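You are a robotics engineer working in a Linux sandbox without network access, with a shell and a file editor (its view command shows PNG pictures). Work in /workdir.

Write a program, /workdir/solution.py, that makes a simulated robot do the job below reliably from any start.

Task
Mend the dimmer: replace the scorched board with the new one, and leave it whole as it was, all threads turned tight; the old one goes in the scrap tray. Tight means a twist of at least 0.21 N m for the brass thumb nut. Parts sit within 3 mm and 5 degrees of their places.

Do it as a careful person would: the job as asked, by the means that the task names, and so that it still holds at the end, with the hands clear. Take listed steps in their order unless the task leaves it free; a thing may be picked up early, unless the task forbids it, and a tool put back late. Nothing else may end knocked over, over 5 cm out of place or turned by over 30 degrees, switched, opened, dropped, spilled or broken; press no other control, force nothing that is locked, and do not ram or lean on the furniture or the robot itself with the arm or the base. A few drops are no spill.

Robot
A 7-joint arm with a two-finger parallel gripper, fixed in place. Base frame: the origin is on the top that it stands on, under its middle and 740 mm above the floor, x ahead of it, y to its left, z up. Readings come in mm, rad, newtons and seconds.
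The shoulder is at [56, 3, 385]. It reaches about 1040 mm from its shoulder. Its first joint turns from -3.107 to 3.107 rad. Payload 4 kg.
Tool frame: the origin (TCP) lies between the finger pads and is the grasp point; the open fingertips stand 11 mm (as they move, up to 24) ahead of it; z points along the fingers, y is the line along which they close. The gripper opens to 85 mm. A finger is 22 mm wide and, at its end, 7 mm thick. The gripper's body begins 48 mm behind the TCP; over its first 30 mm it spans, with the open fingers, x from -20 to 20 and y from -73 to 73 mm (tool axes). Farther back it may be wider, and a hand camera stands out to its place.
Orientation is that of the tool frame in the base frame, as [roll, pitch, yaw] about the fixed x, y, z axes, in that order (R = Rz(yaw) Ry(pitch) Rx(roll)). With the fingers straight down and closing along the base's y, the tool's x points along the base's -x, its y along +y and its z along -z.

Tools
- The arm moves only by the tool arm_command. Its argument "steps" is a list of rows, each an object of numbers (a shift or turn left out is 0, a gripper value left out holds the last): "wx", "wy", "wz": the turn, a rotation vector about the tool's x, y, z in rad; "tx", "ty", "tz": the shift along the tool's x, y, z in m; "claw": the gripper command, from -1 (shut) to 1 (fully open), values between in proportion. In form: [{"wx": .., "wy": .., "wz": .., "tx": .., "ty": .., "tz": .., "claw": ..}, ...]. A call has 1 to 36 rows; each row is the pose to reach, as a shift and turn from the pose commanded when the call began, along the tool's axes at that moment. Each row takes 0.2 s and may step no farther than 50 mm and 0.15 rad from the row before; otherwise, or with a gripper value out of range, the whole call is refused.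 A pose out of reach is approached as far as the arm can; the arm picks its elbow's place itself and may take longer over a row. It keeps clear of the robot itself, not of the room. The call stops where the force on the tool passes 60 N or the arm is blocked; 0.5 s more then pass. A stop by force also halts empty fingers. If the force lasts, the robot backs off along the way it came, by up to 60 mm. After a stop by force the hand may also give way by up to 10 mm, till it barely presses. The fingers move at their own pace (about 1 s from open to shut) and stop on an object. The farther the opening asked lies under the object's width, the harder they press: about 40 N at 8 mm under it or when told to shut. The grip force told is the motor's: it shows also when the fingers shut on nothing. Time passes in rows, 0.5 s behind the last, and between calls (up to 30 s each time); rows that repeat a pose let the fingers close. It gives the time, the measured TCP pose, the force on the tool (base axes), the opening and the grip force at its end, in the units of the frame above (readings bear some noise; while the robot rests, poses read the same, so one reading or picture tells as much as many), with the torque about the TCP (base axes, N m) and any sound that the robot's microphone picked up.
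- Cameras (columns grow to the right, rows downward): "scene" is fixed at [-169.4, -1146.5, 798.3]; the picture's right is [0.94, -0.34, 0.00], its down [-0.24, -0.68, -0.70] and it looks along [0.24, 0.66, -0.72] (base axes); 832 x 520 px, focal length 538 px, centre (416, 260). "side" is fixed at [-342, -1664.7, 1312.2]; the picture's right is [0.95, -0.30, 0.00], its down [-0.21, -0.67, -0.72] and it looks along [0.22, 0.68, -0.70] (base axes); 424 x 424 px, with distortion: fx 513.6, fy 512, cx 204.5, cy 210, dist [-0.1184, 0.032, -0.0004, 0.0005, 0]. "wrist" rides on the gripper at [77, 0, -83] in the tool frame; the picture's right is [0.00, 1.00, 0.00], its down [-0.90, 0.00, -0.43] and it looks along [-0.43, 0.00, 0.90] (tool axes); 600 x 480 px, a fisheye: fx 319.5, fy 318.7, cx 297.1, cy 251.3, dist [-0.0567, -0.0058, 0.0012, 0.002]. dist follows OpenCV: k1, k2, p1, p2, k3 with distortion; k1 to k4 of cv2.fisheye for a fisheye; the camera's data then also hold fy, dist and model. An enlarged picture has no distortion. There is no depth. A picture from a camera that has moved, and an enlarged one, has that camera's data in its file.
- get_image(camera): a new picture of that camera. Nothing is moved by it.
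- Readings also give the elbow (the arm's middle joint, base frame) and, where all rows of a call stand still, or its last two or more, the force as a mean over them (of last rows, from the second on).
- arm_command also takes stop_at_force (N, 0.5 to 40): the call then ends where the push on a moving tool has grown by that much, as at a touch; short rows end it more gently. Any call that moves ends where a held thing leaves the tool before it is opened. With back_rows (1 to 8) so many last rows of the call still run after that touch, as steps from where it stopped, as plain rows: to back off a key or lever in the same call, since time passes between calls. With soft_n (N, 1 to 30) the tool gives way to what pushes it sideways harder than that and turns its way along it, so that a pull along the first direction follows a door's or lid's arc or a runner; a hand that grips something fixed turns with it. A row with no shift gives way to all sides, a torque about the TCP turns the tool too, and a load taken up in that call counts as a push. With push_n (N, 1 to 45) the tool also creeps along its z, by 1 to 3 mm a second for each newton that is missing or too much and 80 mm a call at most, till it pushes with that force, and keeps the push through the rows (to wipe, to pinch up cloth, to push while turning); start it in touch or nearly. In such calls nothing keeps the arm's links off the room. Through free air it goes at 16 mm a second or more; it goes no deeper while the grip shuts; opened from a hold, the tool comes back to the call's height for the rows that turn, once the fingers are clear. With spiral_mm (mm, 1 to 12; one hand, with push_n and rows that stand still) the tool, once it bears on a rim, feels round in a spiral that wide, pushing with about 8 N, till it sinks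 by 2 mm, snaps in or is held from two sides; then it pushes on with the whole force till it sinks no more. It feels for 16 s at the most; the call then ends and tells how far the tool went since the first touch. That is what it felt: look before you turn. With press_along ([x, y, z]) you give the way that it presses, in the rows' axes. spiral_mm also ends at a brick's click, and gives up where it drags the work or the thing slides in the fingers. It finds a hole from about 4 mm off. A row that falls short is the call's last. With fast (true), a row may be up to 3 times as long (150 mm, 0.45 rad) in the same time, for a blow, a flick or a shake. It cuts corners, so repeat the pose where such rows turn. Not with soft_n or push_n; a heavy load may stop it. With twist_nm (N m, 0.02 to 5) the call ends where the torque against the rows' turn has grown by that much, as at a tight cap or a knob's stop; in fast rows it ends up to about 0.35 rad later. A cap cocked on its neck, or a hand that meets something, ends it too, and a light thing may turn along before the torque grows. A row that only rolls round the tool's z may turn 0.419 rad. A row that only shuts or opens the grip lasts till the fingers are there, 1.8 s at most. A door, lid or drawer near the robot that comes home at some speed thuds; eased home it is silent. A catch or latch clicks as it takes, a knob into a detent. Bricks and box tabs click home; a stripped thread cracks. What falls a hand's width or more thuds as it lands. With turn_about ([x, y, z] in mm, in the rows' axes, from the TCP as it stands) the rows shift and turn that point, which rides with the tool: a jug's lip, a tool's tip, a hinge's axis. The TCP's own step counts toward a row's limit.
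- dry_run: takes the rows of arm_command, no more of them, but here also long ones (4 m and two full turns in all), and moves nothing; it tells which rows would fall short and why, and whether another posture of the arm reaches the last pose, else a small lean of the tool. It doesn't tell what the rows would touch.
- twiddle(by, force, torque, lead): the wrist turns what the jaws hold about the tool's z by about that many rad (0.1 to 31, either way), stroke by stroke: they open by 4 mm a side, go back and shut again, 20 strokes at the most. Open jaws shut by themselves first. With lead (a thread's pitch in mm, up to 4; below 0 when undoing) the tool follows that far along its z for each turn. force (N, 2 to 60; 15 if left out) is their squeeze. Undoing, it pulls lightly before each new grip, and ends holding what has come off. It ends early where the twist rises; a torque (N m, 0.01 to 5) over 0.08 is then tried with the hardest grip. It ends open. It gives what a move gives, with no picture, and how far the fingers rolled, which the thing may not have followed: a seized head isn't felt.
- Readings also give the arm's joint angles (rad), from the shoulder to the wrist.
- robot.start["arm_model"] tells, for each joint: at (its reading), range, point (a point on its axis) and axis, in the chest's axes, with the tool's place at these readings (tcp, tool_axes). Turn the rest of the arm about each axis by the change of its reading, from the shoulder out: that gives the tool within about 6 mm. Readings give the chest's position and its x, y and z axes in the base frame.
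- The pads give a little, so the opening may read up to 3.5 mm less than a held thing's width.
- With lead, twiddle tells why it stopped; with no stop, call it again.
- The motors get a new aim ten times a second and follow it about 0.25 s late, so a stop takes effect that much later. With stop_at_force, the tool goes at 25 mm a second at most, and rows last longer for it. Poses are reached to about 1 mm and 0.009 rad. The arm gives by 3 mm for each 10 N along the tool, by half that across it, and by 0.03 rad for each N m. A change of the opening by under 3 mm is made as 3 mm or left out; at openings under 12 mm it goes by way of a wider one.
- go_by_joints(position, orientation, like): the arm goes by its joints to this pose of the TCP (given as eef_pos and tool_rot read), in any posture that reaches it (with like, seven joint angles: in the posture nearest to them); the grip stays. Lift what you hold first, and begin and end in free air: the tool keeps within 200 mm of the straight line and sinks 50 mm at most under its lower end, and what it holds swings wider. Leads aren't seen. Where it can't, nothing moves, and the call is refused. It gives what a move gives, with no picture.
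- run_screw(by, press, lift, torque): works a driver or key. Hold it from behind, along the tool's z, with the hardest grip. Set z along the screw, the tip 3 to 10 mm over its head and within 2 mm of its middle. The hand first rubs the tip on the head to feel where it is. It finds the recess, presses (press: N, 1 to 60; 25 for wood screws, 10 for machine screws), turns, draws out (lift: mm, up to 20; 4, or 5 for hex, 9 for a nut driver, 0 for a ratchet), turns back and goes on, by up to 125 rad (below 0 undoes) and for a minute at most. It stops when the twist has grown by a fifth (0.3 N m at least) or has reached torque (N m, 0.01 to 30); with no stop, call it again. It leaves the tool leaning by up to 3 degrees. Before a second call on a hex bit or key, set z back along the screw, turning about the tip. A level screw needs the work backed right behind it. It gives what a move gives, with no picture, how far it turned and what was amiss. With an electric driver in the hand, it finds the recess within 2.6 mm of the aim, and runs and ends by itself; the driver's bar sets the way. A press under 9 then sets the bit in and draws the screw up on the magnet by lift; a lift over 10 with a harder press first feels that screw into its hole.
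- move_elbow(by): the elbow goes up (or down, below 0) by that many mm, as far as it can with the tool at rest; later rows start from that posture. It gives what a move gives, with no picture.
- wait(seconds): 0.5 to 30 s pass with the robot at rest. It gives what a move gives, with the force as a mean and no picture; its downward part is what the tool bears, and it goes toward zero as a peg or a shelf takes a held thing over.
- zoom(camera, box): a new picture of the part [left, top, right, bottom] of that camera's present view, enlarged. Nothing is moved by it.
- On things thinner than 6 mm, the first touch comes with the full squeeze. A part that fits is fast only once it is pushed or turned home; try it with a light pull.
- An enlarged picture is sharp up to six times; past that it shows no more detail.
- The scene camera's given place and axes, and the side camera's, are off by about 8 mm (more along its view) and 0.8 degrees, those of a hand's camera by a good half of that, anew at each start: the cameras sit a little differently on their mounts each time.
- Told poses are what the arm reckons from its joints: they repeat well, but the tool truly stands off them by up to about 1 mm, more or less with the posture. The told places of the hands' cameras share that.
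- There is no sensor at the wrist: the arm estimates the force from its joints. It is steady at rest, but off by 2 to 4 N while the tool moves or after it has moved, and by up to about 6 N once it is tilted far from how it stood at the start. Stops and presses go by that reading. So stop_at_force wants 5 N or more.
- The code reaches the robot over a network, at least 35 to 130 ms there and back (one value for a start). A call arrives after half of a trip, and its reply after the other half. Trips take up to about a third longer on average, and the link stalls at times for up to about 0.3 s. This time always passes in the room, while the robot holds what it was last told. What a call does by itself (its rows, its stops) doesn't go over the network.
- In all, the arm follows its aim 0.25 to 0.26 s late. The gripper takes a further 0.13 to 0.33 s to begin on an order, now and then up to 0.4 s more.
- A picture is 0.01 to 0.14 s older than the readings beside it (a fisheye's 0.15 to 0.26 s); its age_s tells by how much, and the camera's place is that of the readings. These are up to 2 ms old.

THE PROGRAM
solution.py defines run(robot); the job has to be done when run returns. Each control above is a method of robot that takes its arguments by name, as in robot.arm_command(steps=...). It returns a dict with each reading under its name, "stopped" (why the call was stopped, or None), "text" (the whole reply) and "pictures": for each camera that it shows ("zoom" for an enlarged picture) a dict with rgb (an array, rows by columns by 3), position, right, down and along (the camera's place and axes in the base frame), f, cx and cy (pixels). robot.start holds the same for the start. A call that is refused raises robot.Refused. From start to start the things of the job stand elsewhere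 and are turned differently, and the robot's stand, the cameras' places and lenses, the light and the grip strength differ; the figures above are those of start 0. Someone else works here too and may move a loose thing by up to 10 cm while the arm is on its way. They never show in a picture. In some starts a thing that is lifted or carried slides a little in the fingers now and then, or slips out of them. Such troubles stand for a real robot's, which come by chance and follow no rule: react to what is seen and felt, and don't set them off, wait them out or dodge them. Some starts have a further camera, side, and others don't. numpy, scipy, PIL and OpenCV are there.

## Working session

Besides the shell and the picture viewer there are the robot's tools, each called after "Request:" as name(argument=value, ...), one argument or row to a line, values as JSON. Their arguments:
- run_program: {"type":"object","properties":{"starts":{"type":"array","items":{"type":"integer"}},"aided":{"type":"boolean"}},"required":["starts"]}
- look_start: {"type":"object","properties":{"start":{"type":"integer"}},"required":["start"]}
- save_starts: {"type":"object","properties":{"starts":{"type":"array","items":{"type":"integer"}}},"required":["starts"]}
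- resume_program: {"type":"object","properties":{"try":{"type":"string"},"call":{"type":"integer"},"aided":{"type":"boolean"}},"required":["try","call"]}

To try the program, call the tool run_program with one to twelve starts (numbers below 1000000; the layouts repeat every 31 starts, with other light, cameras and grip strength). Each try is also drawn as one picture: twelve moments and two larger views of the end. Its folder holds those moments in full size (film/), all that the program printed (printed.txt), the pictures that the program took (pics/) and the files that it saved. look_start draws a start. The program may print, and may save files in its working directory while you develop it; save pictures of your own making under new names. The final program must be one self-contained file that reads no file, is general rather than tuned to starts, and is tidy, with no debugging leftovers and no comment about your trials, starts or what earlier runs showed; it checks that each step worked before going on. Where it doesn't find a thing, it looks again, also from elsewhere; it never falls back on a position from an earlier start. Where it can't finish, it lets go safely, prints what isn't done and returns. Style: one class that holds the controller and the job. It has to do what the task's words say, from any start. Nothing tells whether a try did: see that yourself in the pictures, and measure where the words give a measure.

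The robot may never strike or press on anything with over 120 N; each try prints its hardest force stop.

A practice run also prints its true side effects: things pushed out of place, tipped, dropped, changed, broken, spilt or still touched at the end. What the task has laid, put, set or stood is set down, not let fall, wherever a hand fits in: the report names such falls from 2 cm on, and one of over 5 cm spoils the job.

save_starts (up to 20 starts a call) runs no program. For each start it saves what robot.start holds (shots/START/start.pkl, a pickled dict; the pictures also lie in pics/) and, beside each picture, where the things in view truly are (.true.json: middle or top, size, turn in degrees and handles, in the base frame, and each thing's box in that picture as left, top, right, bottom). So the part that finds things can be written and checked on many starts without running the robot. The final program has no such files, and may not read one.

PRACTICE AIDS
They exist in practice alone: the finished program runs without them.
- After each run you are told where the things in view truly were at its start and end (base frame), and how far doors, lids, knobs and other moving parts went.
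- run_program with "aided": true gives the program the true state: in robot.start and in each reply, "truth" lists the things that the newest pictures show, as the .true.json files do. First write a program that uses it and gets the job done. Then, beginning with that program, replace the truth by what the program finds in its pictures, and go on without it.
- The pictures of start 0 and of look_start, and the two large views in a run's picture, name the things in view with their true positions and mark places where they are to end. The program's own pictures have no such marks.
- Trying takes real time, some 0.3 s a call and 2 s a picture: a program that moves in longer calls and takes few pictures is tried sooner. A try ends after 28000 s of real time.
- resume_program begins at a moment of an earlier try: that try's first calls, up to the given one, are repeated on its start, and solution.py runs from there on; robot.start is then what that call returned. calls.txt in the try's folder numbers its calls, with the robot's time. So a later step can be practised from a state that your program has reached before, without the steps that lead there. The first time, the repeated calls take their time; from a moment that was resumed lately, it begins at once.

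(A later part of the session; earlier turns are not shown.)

View /workdir/v/a.png

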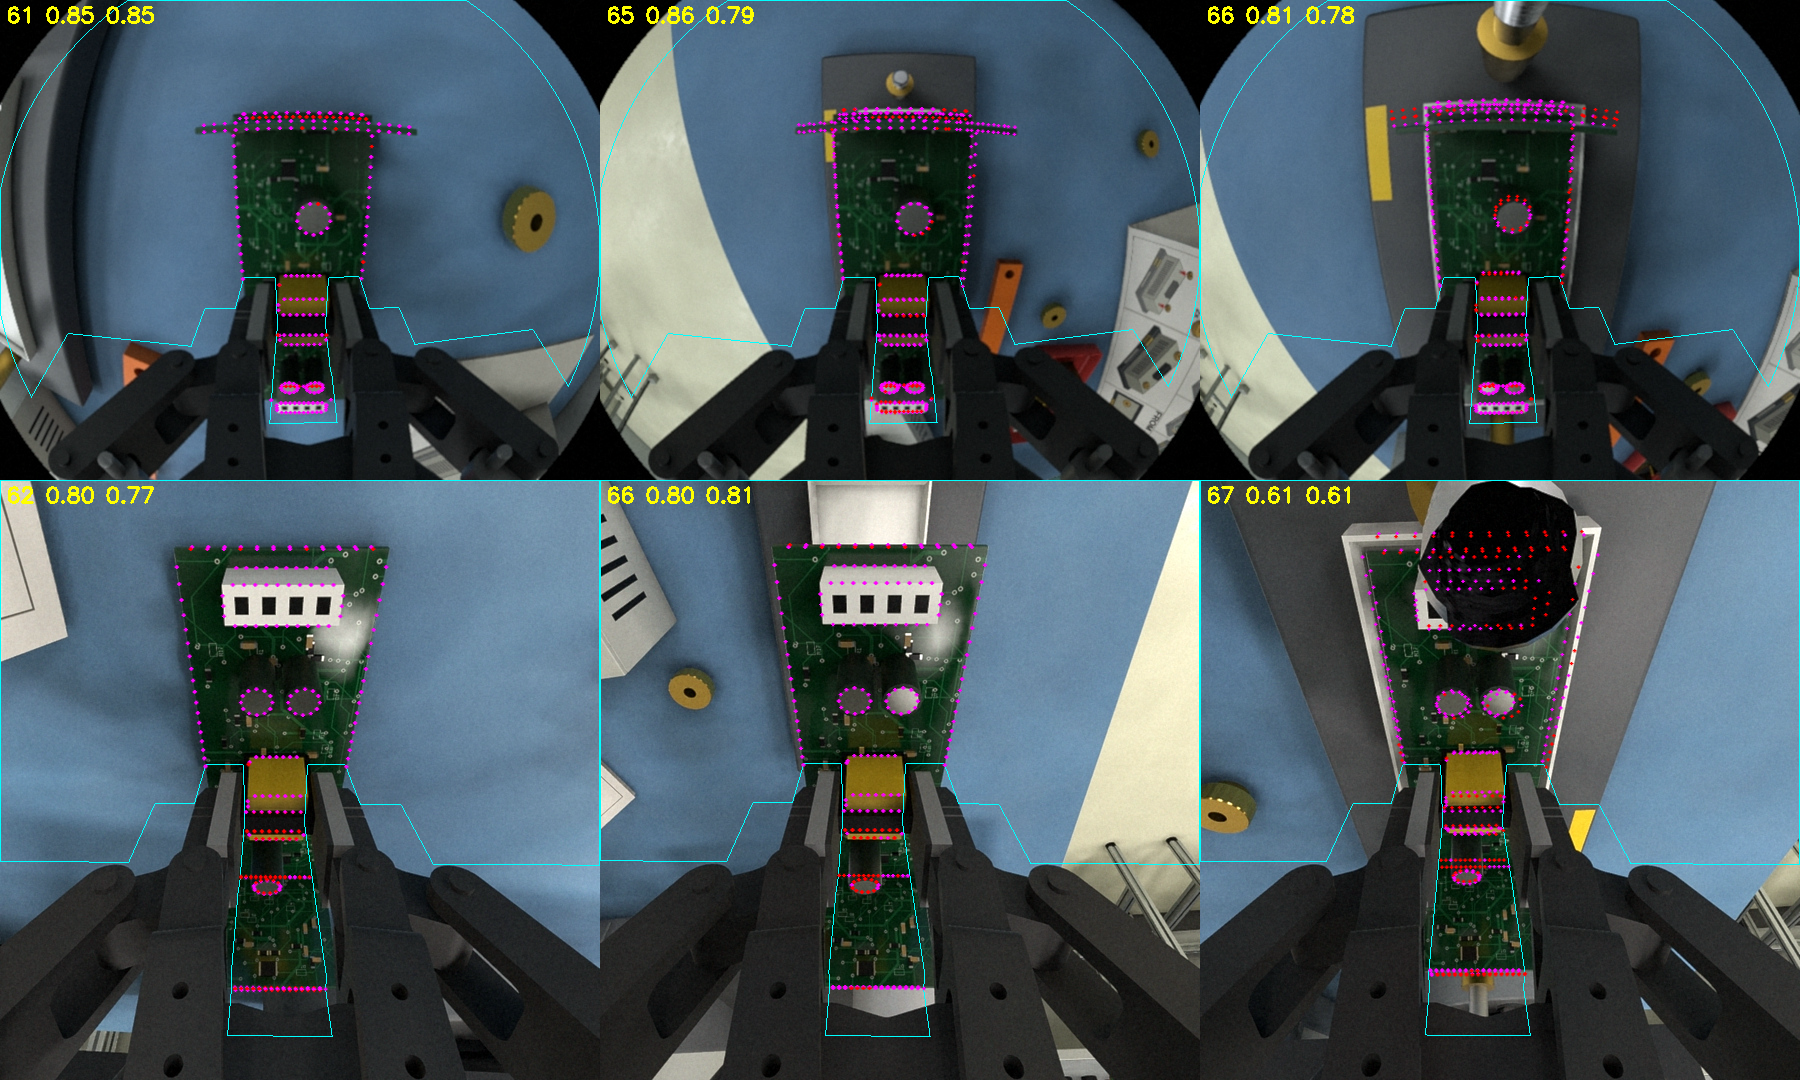

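```bash
cd /workdir; ls; wc -l src/*.py; cat src/a_head.py src/b_sight.py
```

```text
__pycache__
build.sh
c1.py
c2.py
chs.py
d1.py
dbg.py
dev.py
devsol.py
dims.py
dims2.py
dv.py
ed.py
grid.py
kin.py
lay.py
lg.py
lib.py
main.py
mont.py
offplan.py
pics
qs.py
runs
shots
solution.py
src
start0
t1.py
t2.py
t3.py
t4.py
v
vis.py
x1.py
x2.py
  292 src/a_head.py
  206 src/b_sight.py
  223 src/c_arm.py
  184 src/d_survey.py
  187 src/e_handle.py
   79 src/f_nuts.py
   47 src/g_job.py
    3 src/z_end.py
 1221 total
"""Mends the dimmer: swaps its scorched board for the new one and closes it again.

Lengths are in mm and angles in rad. A pose is a 4 x 4 matrix, in the base frame unless told
otherwise. Every part is modelled as a few upright solids; the same model serves to find it by
its colours, to measure it by its edges and to keep the hand clear of it.
"""

from contextlib import suppress
from functools import lru_cache
from itertools import groupby, product
from types import SimpleNamespace

import cv2
import numpy as np
from numpy.linalg import inv, norm
from scipy.optimize import least_squares
from scipy.spatial.transform import Rotation


# ---------------------------------------------------------------------------------- geometry

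def frame(shift=(0, 0, 0), turn=(0, 0, 0)):
    pose = np.eye(4)
    pose[:3, :3] = Rotation.from_rotvec(turn).as_matrix()
    pose[:3, 3] = shift
    return pose


def flat(x=0, y=0, z=0, yaw=0):
    return frame((x, y, z), (0, 0, yaw))


def downward(yaw, lean=0):
    """The tool with its fingers down, its camera toward yaw and its fingertips leant that way."""
    return flat(yaw=yaw) @ frame(turn=(np.pi, 0, 0)) @ frame(turn=(0, lean, 0))


def raised(pose, height):
    return flat(z=height) @ pose


def nudged(pose, change):
    return pose @ frame(change[:3], change[3:])


def change_between(start, end):
    """The shift and turn, in the axes of start, that nudge it to end."""
    step = inv(start) @ end
    return np.r_[step[:3, 3], Rotation.from_matrix(step[:3, :3]).as_rotvec()]


def distance(one, other):
    return norm(one[:3, 3] - other[:3, 3])


def heading(pose):
    return np.arctan2(pose[1, 0], pose[0, 0])


def wrap(angle):
    return (angle + np.pi) % (2 * np.pi) - np.pi


def carry(pose, points):
    return np.asarray(points, float) @ pose[:3, :3].T + pose[:3, 3]


def lattice(*axes):
    return np.stack(np.meshgrid(*axes, indexing="ij"), -1)


def solid(x, y, bottom, top, length, width=None, colours=(), sharp=True):
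    """An upright box or, with no width, a cylinder; with no height, a mere marking. Only the
    edges of sharp solids are measured by."""
    return SimpleNamespace(x=x, y=y, bottom=bottom, top=top, length=length, width=width or length,
                           round=width is None, colours=colours, sharp=sharp)


def walls(bottom, top, length, width, thickness, colours=()):
    ends = [solid(side * (length - thickness) / 2, 0, bottom, top, thickness, width, colours)
            for side in (-1, 1)]
    return ends + [solid(0, side * (width - thickness) / 2, bottom, top, length, thickness, colours)
                   for side in (-1, 1)]


def outline(body, z, spacing, grow=0):
    """Points round a solid at the height z, each followed by its tangent."""
    half = np.array([body.length, body.width]) / 2 + grow
    if body.round:
        angles = np.linspace(0, 2 * np.pi, max(12, int(6.3 * half[0] / spacing)), endpoint=False)
        outward = np.c_[np.cos(angles), np.sin(angles)]
        points, along = outward * half, outward[:, ::-1] * (-1, 1)
    else:
        corners = half * np.array([(1, -1), (1, 1), (-1, 1), (-1, -1), (1, -1)])
        points, along = np.empty((0, 2)), np.empty((0, 2))
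        for start, side in zip(corners, np.diff(corners, axis=0)):
            count = int(norm(side) / spacing)
            shares = (np.arange(count) + 1)[:, None] / (count + 1)
            points = np.r_[points, start + shares * side]
            along = np.r_[along, np.tile(side / norm(side), (count, 1))]
    level = np.zeros(len(points))
    return np.c_[points + (body.x, body.y), level + z, along, level]


def covers(body, points, grow=0):
    """Which points lie within the solid's footprint."""
    offset = np.abs(points[..., :2] - (body.x, body.y))
    if body.round:
        return norm(offset, axis=-1) <= body.length / 2 + grow
    return (offset <= np.array([body.length, body.width]) / 2 + grow + 1e-6).all(-1)


def filling(body, spacing, heights, grow=0):
    """Points all over the solid's footprint at the given heights."""
    axes = [middle + np.linspace(-0.5, 0.5, int(size / spacing) + 2) * max(size + 2 * grow, 0)
            for middle, size in ((body.x, body.length), (body.y, body.width))]
    points = lattice(*axes, heights).reshape(-1, 3)
    points = points[covers(body, points, max(grow, -body.width / 2 + 0.1))]
    return np.r_[points, outline(body, heights[0], spacing, grow)[:, :3]] if body.round else points


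def hidden(eye, points, bodies):
    """Which points are out of the eye's sight behind the bodies, given as (pose, solid)."""
    result = np.zeros(len(points), bool)
    for pose, body in bodies:
        angles = np.arange(0, 12, 1 if body.round else 3) * np.pi / 6
        faces = np.r_[np.c_[np.cos(angles), np.sin(angles), 0 * angles], [(0, 0, 1), (0, 0, -1)]]
        half = np.array([body.length, body.width, body.top - body.bottom]) / 2
        extent = np.abs(faces) @ half
        if body.round:
            extent[:-2] = 0.96 * half[0]
        into = inv(pose @ flat(body.x, body.y, body.bottom + half[2]))
        near = carry(into, points) @ faces.T - extent + 0.15
        far = carry(into, eye) @ faces.T - extent + 0.15
        crossing = near / (near - far + 1e-12)
        enter = np.where(near > far, crossing, 0).max(1)
        leave = np.where(near < far, crossing, 1).min(1)
        result |= (enter < leave) & (half[2] > 0)
    return result


# ------------------------------------------------------------------------------------- models

STUD_X, STUD_TOP, PITCH, THREAD_LENGTH = 94, 113, 1.25, 8
TWIST = 0.27  # N m; a nut counts as tight from 0.21
NUTS = ("first nut", "second nut")
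BOARDS = ("old board", "new board")

NUT = [solid(0, 0, 5.4, 16, 28.9, colours=("yellow", "not mat")), solid(0, 0, 16, 16, 8.6),
       solid(0, 0, 0, 5.4, 18, sharp=False)]
BOARD = [solid(0, 0, 0, 2, 150.4, 50.2, ("green",)), solid(-72.8, 0, 2, 48.3, 1.6, 50),
         solid(0, 0, 4.7, 21.8, 22.3, 18.3, ("yellow",)), solid(0, 0, 2, 23, 10, 24.3),
         solid(66.4, 0, 2, 14.2, 9.3, 26.4, ("light",)), solid(-41.9, 3, 22.8, 22.8, 10.5),
         *[solid(43.3, y, 18.5, 18.5, 8) for y in (-6, 6)]]
SHAPES = {
    "chassis": [solid(0, 0, 0, 24, 250, 116, ("grey",), sharp=False),
                solid(0, 0, 24, 30, 156, 56, ("light",), sharp=False),
                *walls(24, 34, 158, 58, 2),
                *[solid(x, 0, 24, 79, 15) for x in (-STUD_X, STUD_X)],
                *[solid(x, 0, 79, 112, 8) for x in (-STUD_X, STUD_X)]],
    "stud": [solid(0, 0, 0, 17, 8), solid(0, 0, 18, 18, 6.5)],
    "cover": [solid(0, 0, 0, 71, 230, 86, ("light",)),
              solid(0, 0, 71, 95, 80, 18, ("black",), sharp=False),
              *[solid(x, 0, 71, 71, 10.5) for x in (-STUD_X, STUD_X)]],
    "bar": [solid(0, 0, 0, 11.8, 210.3, 24, ("orange",)),
            *[solid(x, 0, 11.8, 11.8, 9.8) for x in (-STUD_X, STUD_X)]],
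    "bench": [],
    "tray": [solid(0, 0, 0, 4, 208, 108, sharp=False), *walls(0, 25, 210, 110, 3),
             solid(0, 0, 20, 20, 210, 110, ("red",), sharp=False)],
    **dict.fromkeys(NUTS, NUT), **dict.fromkeys(BOARDS, BOARD),
}

# Ranges of log(blue / red), of green against both and of brightness, all measured from the mat's.
COLOURS = {
    "mat": ((-0.14, 0.16), (-0.06, 0.06), (-1.2, 0.6)),
    "grey": ((-0.7, -0.33), (-0.12, 0.07), (-9, 9)),
    "light": ((-0.7, -0.33), (-0.12, 0.07), (-0.1, 9)),
    "black": ((-0.75, -0.25), (-0.15, 0.1), (-9, -0.65)),
    "green": ((-0.95, 0.1), (0.1, 9), (-9, 9)),
    "yellow": ((-9, -0.9), (0.13, 9), (-9, 9)),
    "orange": ((-9, -1.0), (-0.25, 0.16), (-9, 9)),
    "red": ((-9, -0.9), (-9, -0.25), (-9, 9)),
}

# Where each part sits on the chassis, and how far above that it first meets what guides it.
SEATS = {"cover": flat(z=24), "bar": flat(z=79), **dict.fromkeys(BOARDS, flat(z=30)),
         NUTS[0]: flat(-STUD_X, 0, 95), NUTS[1]: flat(STUD_X, 0, 95)}
ENTRY = {"cover": 20, "bar": 34, **dict.fromkeys(BOARDS, 4), **dict.fromkeys(NUTS, 10)}

# How each part may be gripped: the tool's yaw, the width between the pads, the fingertips' height.
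GRIPS = {"cover": [(yaw, 18, 76.5) for yaw in (0, np.pi)],
         "bar": [(yaw, 24, 3) for yaw in (0, np.pi)],
         **dict.fromkeys(NUTS, [(turn * np.pi / 6, 29.5, 3) for turn in range(12)]),
         **dict.fromkeys(BOARDS, [(turn * np.pi / 2, 22.3 if turn % 2 else 24.2, 8.5)
                                  for turn in range(4)])}

STAND = [solid(15, 43, 0, 101, 210, 346), solid(60, 0, 0, 300, 100), solid(-40, 165, 0, 300, 70)]
CAMERA = np.array([77, 0, -82.5])
WRIST, WRIST_RANGE = (0, 0, -309.5), np.array([254, 724])
SPREAD, HOVER, LIFT = 20, 55, 120
CELL, MAP_SPAN = 2, 1020
COARSE = lattice(*[np.arange(3 - MAP_SPAN, MAP_SPAN, 3 * CELL)] * 2, [0])[:, :, 0]

# How far a pose may be off, in each shift and turn, when it is fitted to a picture.
LEVEL = (8, 8, 0.01, 1e-5, 1e-5, 0.1)
ON_THREAD = (3, 3, 4, 1e-5, 1e-5, 1e-5)
ASKEW = (3, 3, 3, 0.04, 0.04, 0.04)
IN_HAND = (4, 0.5, 4, 0.01, 0.1, 0.01)


def hand(gap):
    """The hand's solids in the tool frame: the seven that its camera can see come first."""
    tip = np.interp(gap, (30, 45, 65, 85), (23.5, 21.6, 17.5, 11))
    return [*[solid(0, side * (gap / 2 + 5), -5, tip, 22, 10) for side in (-1, 1)],
            *[solid(0, side * (gap / 2 + 10), -40, tip - 26, 28, 19) for side in (-1, 1)],
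            *[solid(0, side * (gap / 4 + 37), -90, tip - 52, 38, 73 - gap / 2) for side in (-1, 1)],
            solid(0, 0, -100, -58, 40, 84), solid(0, 0, -300, -85, 84),
            solid(-40, 0, -120, -83, 24, 40), solid(69, 0, -125, -80, 62, 28),
            solid(56, 0, -162, -140, 44, 94)]


def skin(bodies, grow=0):
    """Points all over the solids' surfaces."""
    points = []
    for body in bodies:
        ends = body.bottom - grow, body.top + grow
        points.append(filling(body, 8, ends, grow))
        points += [outline(body, z, 8, grow)[:, :3] for z in np.arange(*ends, 16)]
    return np.vstack(points)


@lru_cache
def hand_skin(gap):
    """Points all over the hand, in the tool frame, with a margin round all but the fingertips."""
    return np.r_[skin(hand(gap)[:2]), skin(hand(gap)[2:], 4)]


def grasps(name):
    """The ways to hold a part, each with the tool's pose in the part's frame."""
    result = []
    for (yaw, width, tips), lean in product(GRIPS[name], np.radians(np.arange(-42, 43, 7))):
        pads = flat(z=tips + 7 * np.cos(lean) + 11 * abs(np.sin(lean)))
        result.append(SimpleNamespace(pose=pads @ downward(yaw, lean) @ flat(z=-16.5), yaw=yaw,
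                                      width=width, cost=4 * abs(lean) + 0.5 * (width == 22.3)))
    return sorted(result, key=lambda grasp: grasp.cost)


def size(name):
    """A part's length, width and height."""
    return np.max([(body.length, body.width, body.top) for body in SHAPES[name]], axis=0)


def corners(name):
    return lattice((-0.5, 0.5), (-0.5, 0.5), (0, 1)).reshape(-1, 3) * size(name)


def mismatch(name, pose, goal):
    """How far the part's farthest corner is from where it would be at the goal."""
    points = [(0, 0, 0)] if name in NUTS else corners(name)
    return norm(carry(pose, points) - carry(goal, points), axis=1).max()


def cells(points):
    """The index of the map cells under the points."""
    index = np.clip((points[..., :2] + MAP_SPAN) / CELL, 0, 2 * MAP_SPAN / CELL - 1).astype(int)
    return index[..., 0], index[..., 1]


def stamp(heights, bodies, grow):
    """Raises a height map to the tops of the bodies, given as (pose, solid)."""
    for pose, body in (item for item in bodies if item[1].top > item[1].bottom):
        rim = np.stack(cells(carry(pose, outline(body, body.top, 2, grow)[:, :3]))[::-1], -1)
        left, top, width, height = cv2.boundingRect(rim.astype(np.int32))
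        patch = np.zeros((height, width), np.float32)
        cv2.fillConvexPoly(patch, cv2.convexHull((rim - (left, top)).astype(np.int32)),
                           pose[2, 3] + body.top)
        window = heights[top:top + height, left:left + width]
        np.maximum(window, patch, out=window)
    return heights


def widened(image, length):
    """The map with its high places grown outward by that length."""
    across = 2 * int(length / CELL) + 1
    return cv2.dilate(image, np.ones((across, across), np.uint8))


def inland(mask):
    """How far each cell lies inside the mask."""
    return CELL * cv2.distanceTransform(mask.astype(np.uint8), cv2.DIST_L2, 5)


# ----------------------------------------------------------------------------------- pictures

def make_view(picture, mount=np.zeros(6)):
    """A picture with its camera's pose; mount is how the camera truly sits against the told pose."""
    axes = np.c_[picture["right"], picture["down"], picture["along"]]
    told = frame(picture["position"], Rotation.from_matrix(axes).as_rotvec())
    image = cv2.GaussianBlur(picture["rgb"].astype(np.float32), (0, 0), 0.9)
    return SimpleNamespace(
        told=told, pose=nudged(told, mount), image=image, masks={},
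        usable=np.ones(image.shape[:2], np.uint8),
        focal=np.array([picture["f"], picture.get("fy") or picture["f"]]),
        centre=np.array([picture["cx"], picture["cy"]]) - 0.5,
        fisheye=picture["dist"] if picture.get("model") == "fisheye" else None)


def project(view, points):
    local = (points - view.pose[:3, 3]) @ view.pose[:3, :3]
    slope = local[..., :2] / np.maximum(local[..., 2:], 1e-3)
    if view.fisheye is not None:
        radius = norm(slope, axis=-1, keepdims=True) + 1e-9
        angle = np.arctan(radius)
        slope = slope / radius * angle * np.polyval([*view.fisheye[::-1], 1], angle ** 2)
    return np.clip(slope * view.focal + view.centre, -5000, 5000)


def sample(image, pixels, mode=cv2.INTER_NEAREST):
    """The image's values at the pixels, zero outside it."""
    count = pixels.size // 2
    spots = np.resize(pixels.astype(np.float32), (count // 256 + 1, 256, 2))
    values = cv2.remap(image, spots, None, mode).reshape(-1, *image.shape[2:])
    return values[:count].reshape(pixels.shape[:-1] + image.shape[2:])


def blank_out(view, pose, bodies):
    """Marks as unusable what the solids at that pose cover, and a fisheye's black corners."""
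    for body in bodies:
        pixels = project(view, carry(pose, filling(body, 10, (body.bottom, body.top), 1)))
        cv2.fillConvexPoly(view.usable, cv2.convexHull(pixels.astype(np.int32)), 0)
    if view.fisheye is not None:
        pixels = lattice(*map(np.arange, view.usable.shape))[..., ::-1]
        view.usable[norm((pixels - view.centre) / view.focal, axis=-1) > 0.95] = 0


def colour_mask(view, colour):
    """Which usable pixels have that colour. The blue mat serves as the colour chart."""
    if not view.masks:
        red, green, blue = np.log(view.image + 6).transpose(2, 0, 1)
        tones = np.dstack([blue - red, green - (red + blue) / 2, (red + green + blue) / 3])
        lit = tones[(view.usable > 0) & (tones[..., 2] > 3.3)]
        counts, blues, greens = np.histogram2d(*lit.T[:2], (30, 16), ((0.1, 1), (-0.1, 0.22)))
        votes = cv2.GaussianBlur(counts, (0, 0), 1) * blues[1:, None] ** 3
        row, column = np.unravel_index(votes.argmax(), votes.shape)
        peak = np.array([blues[row] + 0.015, greens[column] + 0.01])
        mat = lit[(np.abs(lit[:, :2] - peak) < (0.08, 0.04)).all(1)]
        tones -= np.median(mat, 0) if len(mat) > 500 else (0.5, 0.05, 4.6)
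        for name, ranges in COLOURS.items():
            view.masks[name] = (cv2.inRange(tones, *zip(*ranges)) > 0) * view.usable
        view.masks["not mat"] = view.usable - view.masks["mat"]
    return view.masks[colour]


def probes(bodies):
    """Where each colour of the bodies shows from above (weight > 0) and just ends (weight < 0)."""
    result = []
    for pose, body in bodies:
        for colour in body.colours:
            spacing = max(5, (body.length + body.width) / 12)
            inset = min(4, body.width / 8)
            inside = carry(pose, outline(body, body.top, spacing, -inset)[:, :3])
            inside = inside[~hidden(carry(pose, (0, 0, 1e5)), inside, bodies)]
            around = carry(pose, outline(body, body.top, spacing, inset + 2)[:, :3])
            if len(inside) > 3:
                weight = np.sqrt(body.length + body.width)
                result += [(point, colour, weight / len(inside)) for point in inside]
                result += [(point, colour, -weight / len(around)) for point in around]
    return result


def search(views, bodies, near, span, yaws, shunned=()):
    """The level pose within span of near at which the bodies' colours match the views best.

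    Returns it with its score, which is 1 for a perfect match. Places within 20 mm of a shunned
    pose are left out, and of two equal matches the nearer one wins.
    """
    tests, step = probes(bodies), 3 if span < 300 else 5
    border = int(max(norm(point[:2]) for point, _, _ in tests) / step) + 2
    half = int(span / step) + border
    axis = np.arange(-half, half + 1) * step
    ground = lattice(axis, axis, [0])[:, :, 0] + near[:3, 3]
    overhead = [(1 + (norm((ground - view.pose[:3, 3])[..., :2], axis=-1) / 150) ** 2) ** -2
                for view in views]
    maps = {}
    for height, colour in {(round(point[2]), colour) for point, colour, _ in tests}:
        votes, looks = 3e-6, 1e-5
        for view, weight in zip(views, overhead):
            pixels = project(view, ground + (0, 0, height))
            votes = votes + weight * sample(colour_mask(view, colour), pixels)
            looks = looks + weight * sample(view.usable, pixels)
        maps[height, colour] = cv2.GaussianBlur((votes / looks).astype(np.float32), (0, 0), 0.6)
    places = ground[border:-border, border:-border]
    cost = 0.04 * norm(places - near[:3, 3], axis=-1) / span
    for pose in shunned:
        cost[norm(places[..., :2] - pose[:2, 3], axis=-1) < 20] = 9
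    total = sum(max(weight, 0) for _, _, weight in tests)
    count, best = len(places), (None, -9)
    for yaw in yaws:
        score = -cost.astype(np.float32)
        shifts = np.round(carry(flat(yaw=yaw), [test[0] for test in tests]) / step).astype(int)
        for (point, colour, weight), (row, column, _) in zip(tests, shifts + border):
            patch = maps[round(point[2]), colour][row:row + count, column:column + count]
            score += np.float32(weight / total) * patch
        if score.max() > best[1]:
            best = flat(*places[np.unravel_index(score.argmax(), score.shape)], yaw), score.max()
    return best


def visible_edges(view, bodies, pose, others):
    """The points and tangents, in the part's frame, of those edges that the view can show."""
    eye = view.pose[:3, 3]
    edges = []
    for body in bodies:
        if not body.sharp:
            continue
        spacing = 2.5 if body.length < 100 else 4
        edges += [outline(body, z, spacing) for z in {body.top, body.bottom}]
        if body.round:
            toward = carry(inv(pose), eye)[:2] - (body.x, body.y)
            spread = np.arccos(min(1, body.length / 2 / norm(toward)))
            for angle in np.arctan2(toward[1], toward[0]) + np.array([-spread, spread]):
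                x, y = (body.x, body.y) + body.length / 2 * np.array([np.cos(angle), np.sin(angle)])
                if norm(toward) > 0.2 * norm(eye - pose[:3, 3]):
                    edges += [[(x, y, z, 0, 0, 1)] for z in np.arange(body.bottom + 2, body.top - 1, 2)]
    edges = np.vstack(edges)
    points = carry(pose, edges[:, :3])
    seen = sample(view.usable, project(view, points)) > 0
    return edges[seen & ~hidden(eye, points, [(pose, body) for body in bodies] + list(others))]


def edge_candidates(view, edges, pose, reach):
    """For each model edge point, the strongest steps in the picture across it, within reach."""
    points = carry(pose, edges[:, :3])
    pixels = project(view, points)
    along = project(view, carry(pose, edges[:, :3] + 0.2 * edges[:, 3:])) - pixels
    along /= norm(along, axis=1, keepdims=True) + 1e-9
    across = along[:, ::-1] * (1, -1)
    scale = norm(points - view.pose[:3, 3], axis=1, keepdims=True) / view.focal[0]
    width = int(np.clip(reach / np.median(scale), 3, 90)) + 2
    steps = np.arange(-width, width + 1)
    strip = (pixels[:, None, None] + across[:, None, None] * steps[:, None, None]
             + along[:, None, None] * np.arange(-2, 3)[:, None])
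    profile = sample(view.image, strip, cv2.INTER_LINEAR).mean(2)
    slope = norm(profile[:, 2:] - profile[:, :-2], axis=2) / 2
    before, here, after = slope[:, :-2], slope[:, 1:-1], slope[:, 2:]
    peak = (here > before) & (here >= after) & (here > 2)
    peak &= sample(view.usable, strip[:, 2:-2, 2]) > 0
    offsets = steps[2:-2] + 0.5 * (before - after) / np.minimum(before - 2 * here + after, -1e-6)
    strength = np.where(peak, here / (here + 6), 0)
    best = np.argsort(-strength, axis=1)[:, :5]
    return (pixels, across * scale, np.take_along_axis(offsets, best, 1) * scale,
            np.take_along_axis(strength, best, 1))


def fit(view, bodies, pose, doubt, reach=6, others=(), pivot=None):
    """Moves a part's pose till its edges lie on the picture's.

    doubt is how far the pose may be off in each shift and turn of the pivot frame (the part's
    own by default). The result holds the pose, the share of the edges that were found as its
    quality, and the edge points with the pixels and normals at which they were seen.
    """
    pivot = pose if pivot is None else pivot
    within, doubt, change = inv(pivot) @ pose, np.array(doubt, float), np.zeros(6)
    for stage, span in enumerate((reach, 2, 1)):
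        pose = nudged(pivot, change) @ within
        edges = visible_edges(view, bodies, pose, others)
        if len(edges) < 12:
            return SimpleNamespace(pose=pose, quality=0)
        pixels, normals, offsets, strength = edge_candidates(view, edges, pose, 1.3 * span)
        pixel_size = np.median(norm(normals, axis=1))
        slopes = np.empty((len(edges), 6))
        for axis, small in enumerate(np.diag([0.1] * 3 + [0.001] * 3)):
            shifted = project(view, carry(nudged(pivot, change + small) @ within, edges[:, :3]))
            slopes[:, axis] = ((shifted - pixels) * normals).sum(1) / small[axis]
        step, widths = np.zeros(6), (0.5, 0.4, 0.3, 0.3)
        if stage == 0:
            lever = np.abs(slopes).max(0) + 1e-9
            limits = np.minimum(reach / lever, 2.5 * doubt)
            loose = np.argsort(-limits * lever)[:3]
            trials = np.zeros((13 ** 3, 6))
            trials[:, loose] = lattice(*np.outer(limits[loose], np.linspace(-1, 1, 13))).reshape(-1, 3)
            misses = (offsets - (trials @ slopes.T)[..., None]) / (reach / 6)
            step = trials[(strength * np.exp(-0.5 * misses ** 2)).max(2).sum(1).argmax()]
            widths = (reach / 6, reach / 6, reach / 9, 0.5)
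        for width in widths:
            misses = offsets - (slopes @ step)[:, None]
            support = strength * np.exp(-0.5 * (misses / max(width, 0.6 * pixel_size)) ** 2)
            chosen = np.arange(len(edges)), support.argmax(1)
            weighted = slopes.T * support[chosen] / 0.4 ** 2
            step = step + np.linalg.solve(weighted @ slopes + np.diag(doubt ** -2),
                                          weighted @ misses[chosen] - (change + step) / doubt ** 2)
        change += step
    found = (strength[chosen] > 0) & (np.abs(misses[chosen]) < max(0.5, 1.2 * pixel_size))
    pixels = pixels + normals * (offsets[chosen] / (normals ** 2).sum(1))[:, None]
    return SimpleNamespace(pose=nudged(pivot, change) @ within, quality=found.mean(), edges=edges,
                           found=found, pixels=pixels, normals=normals)
```

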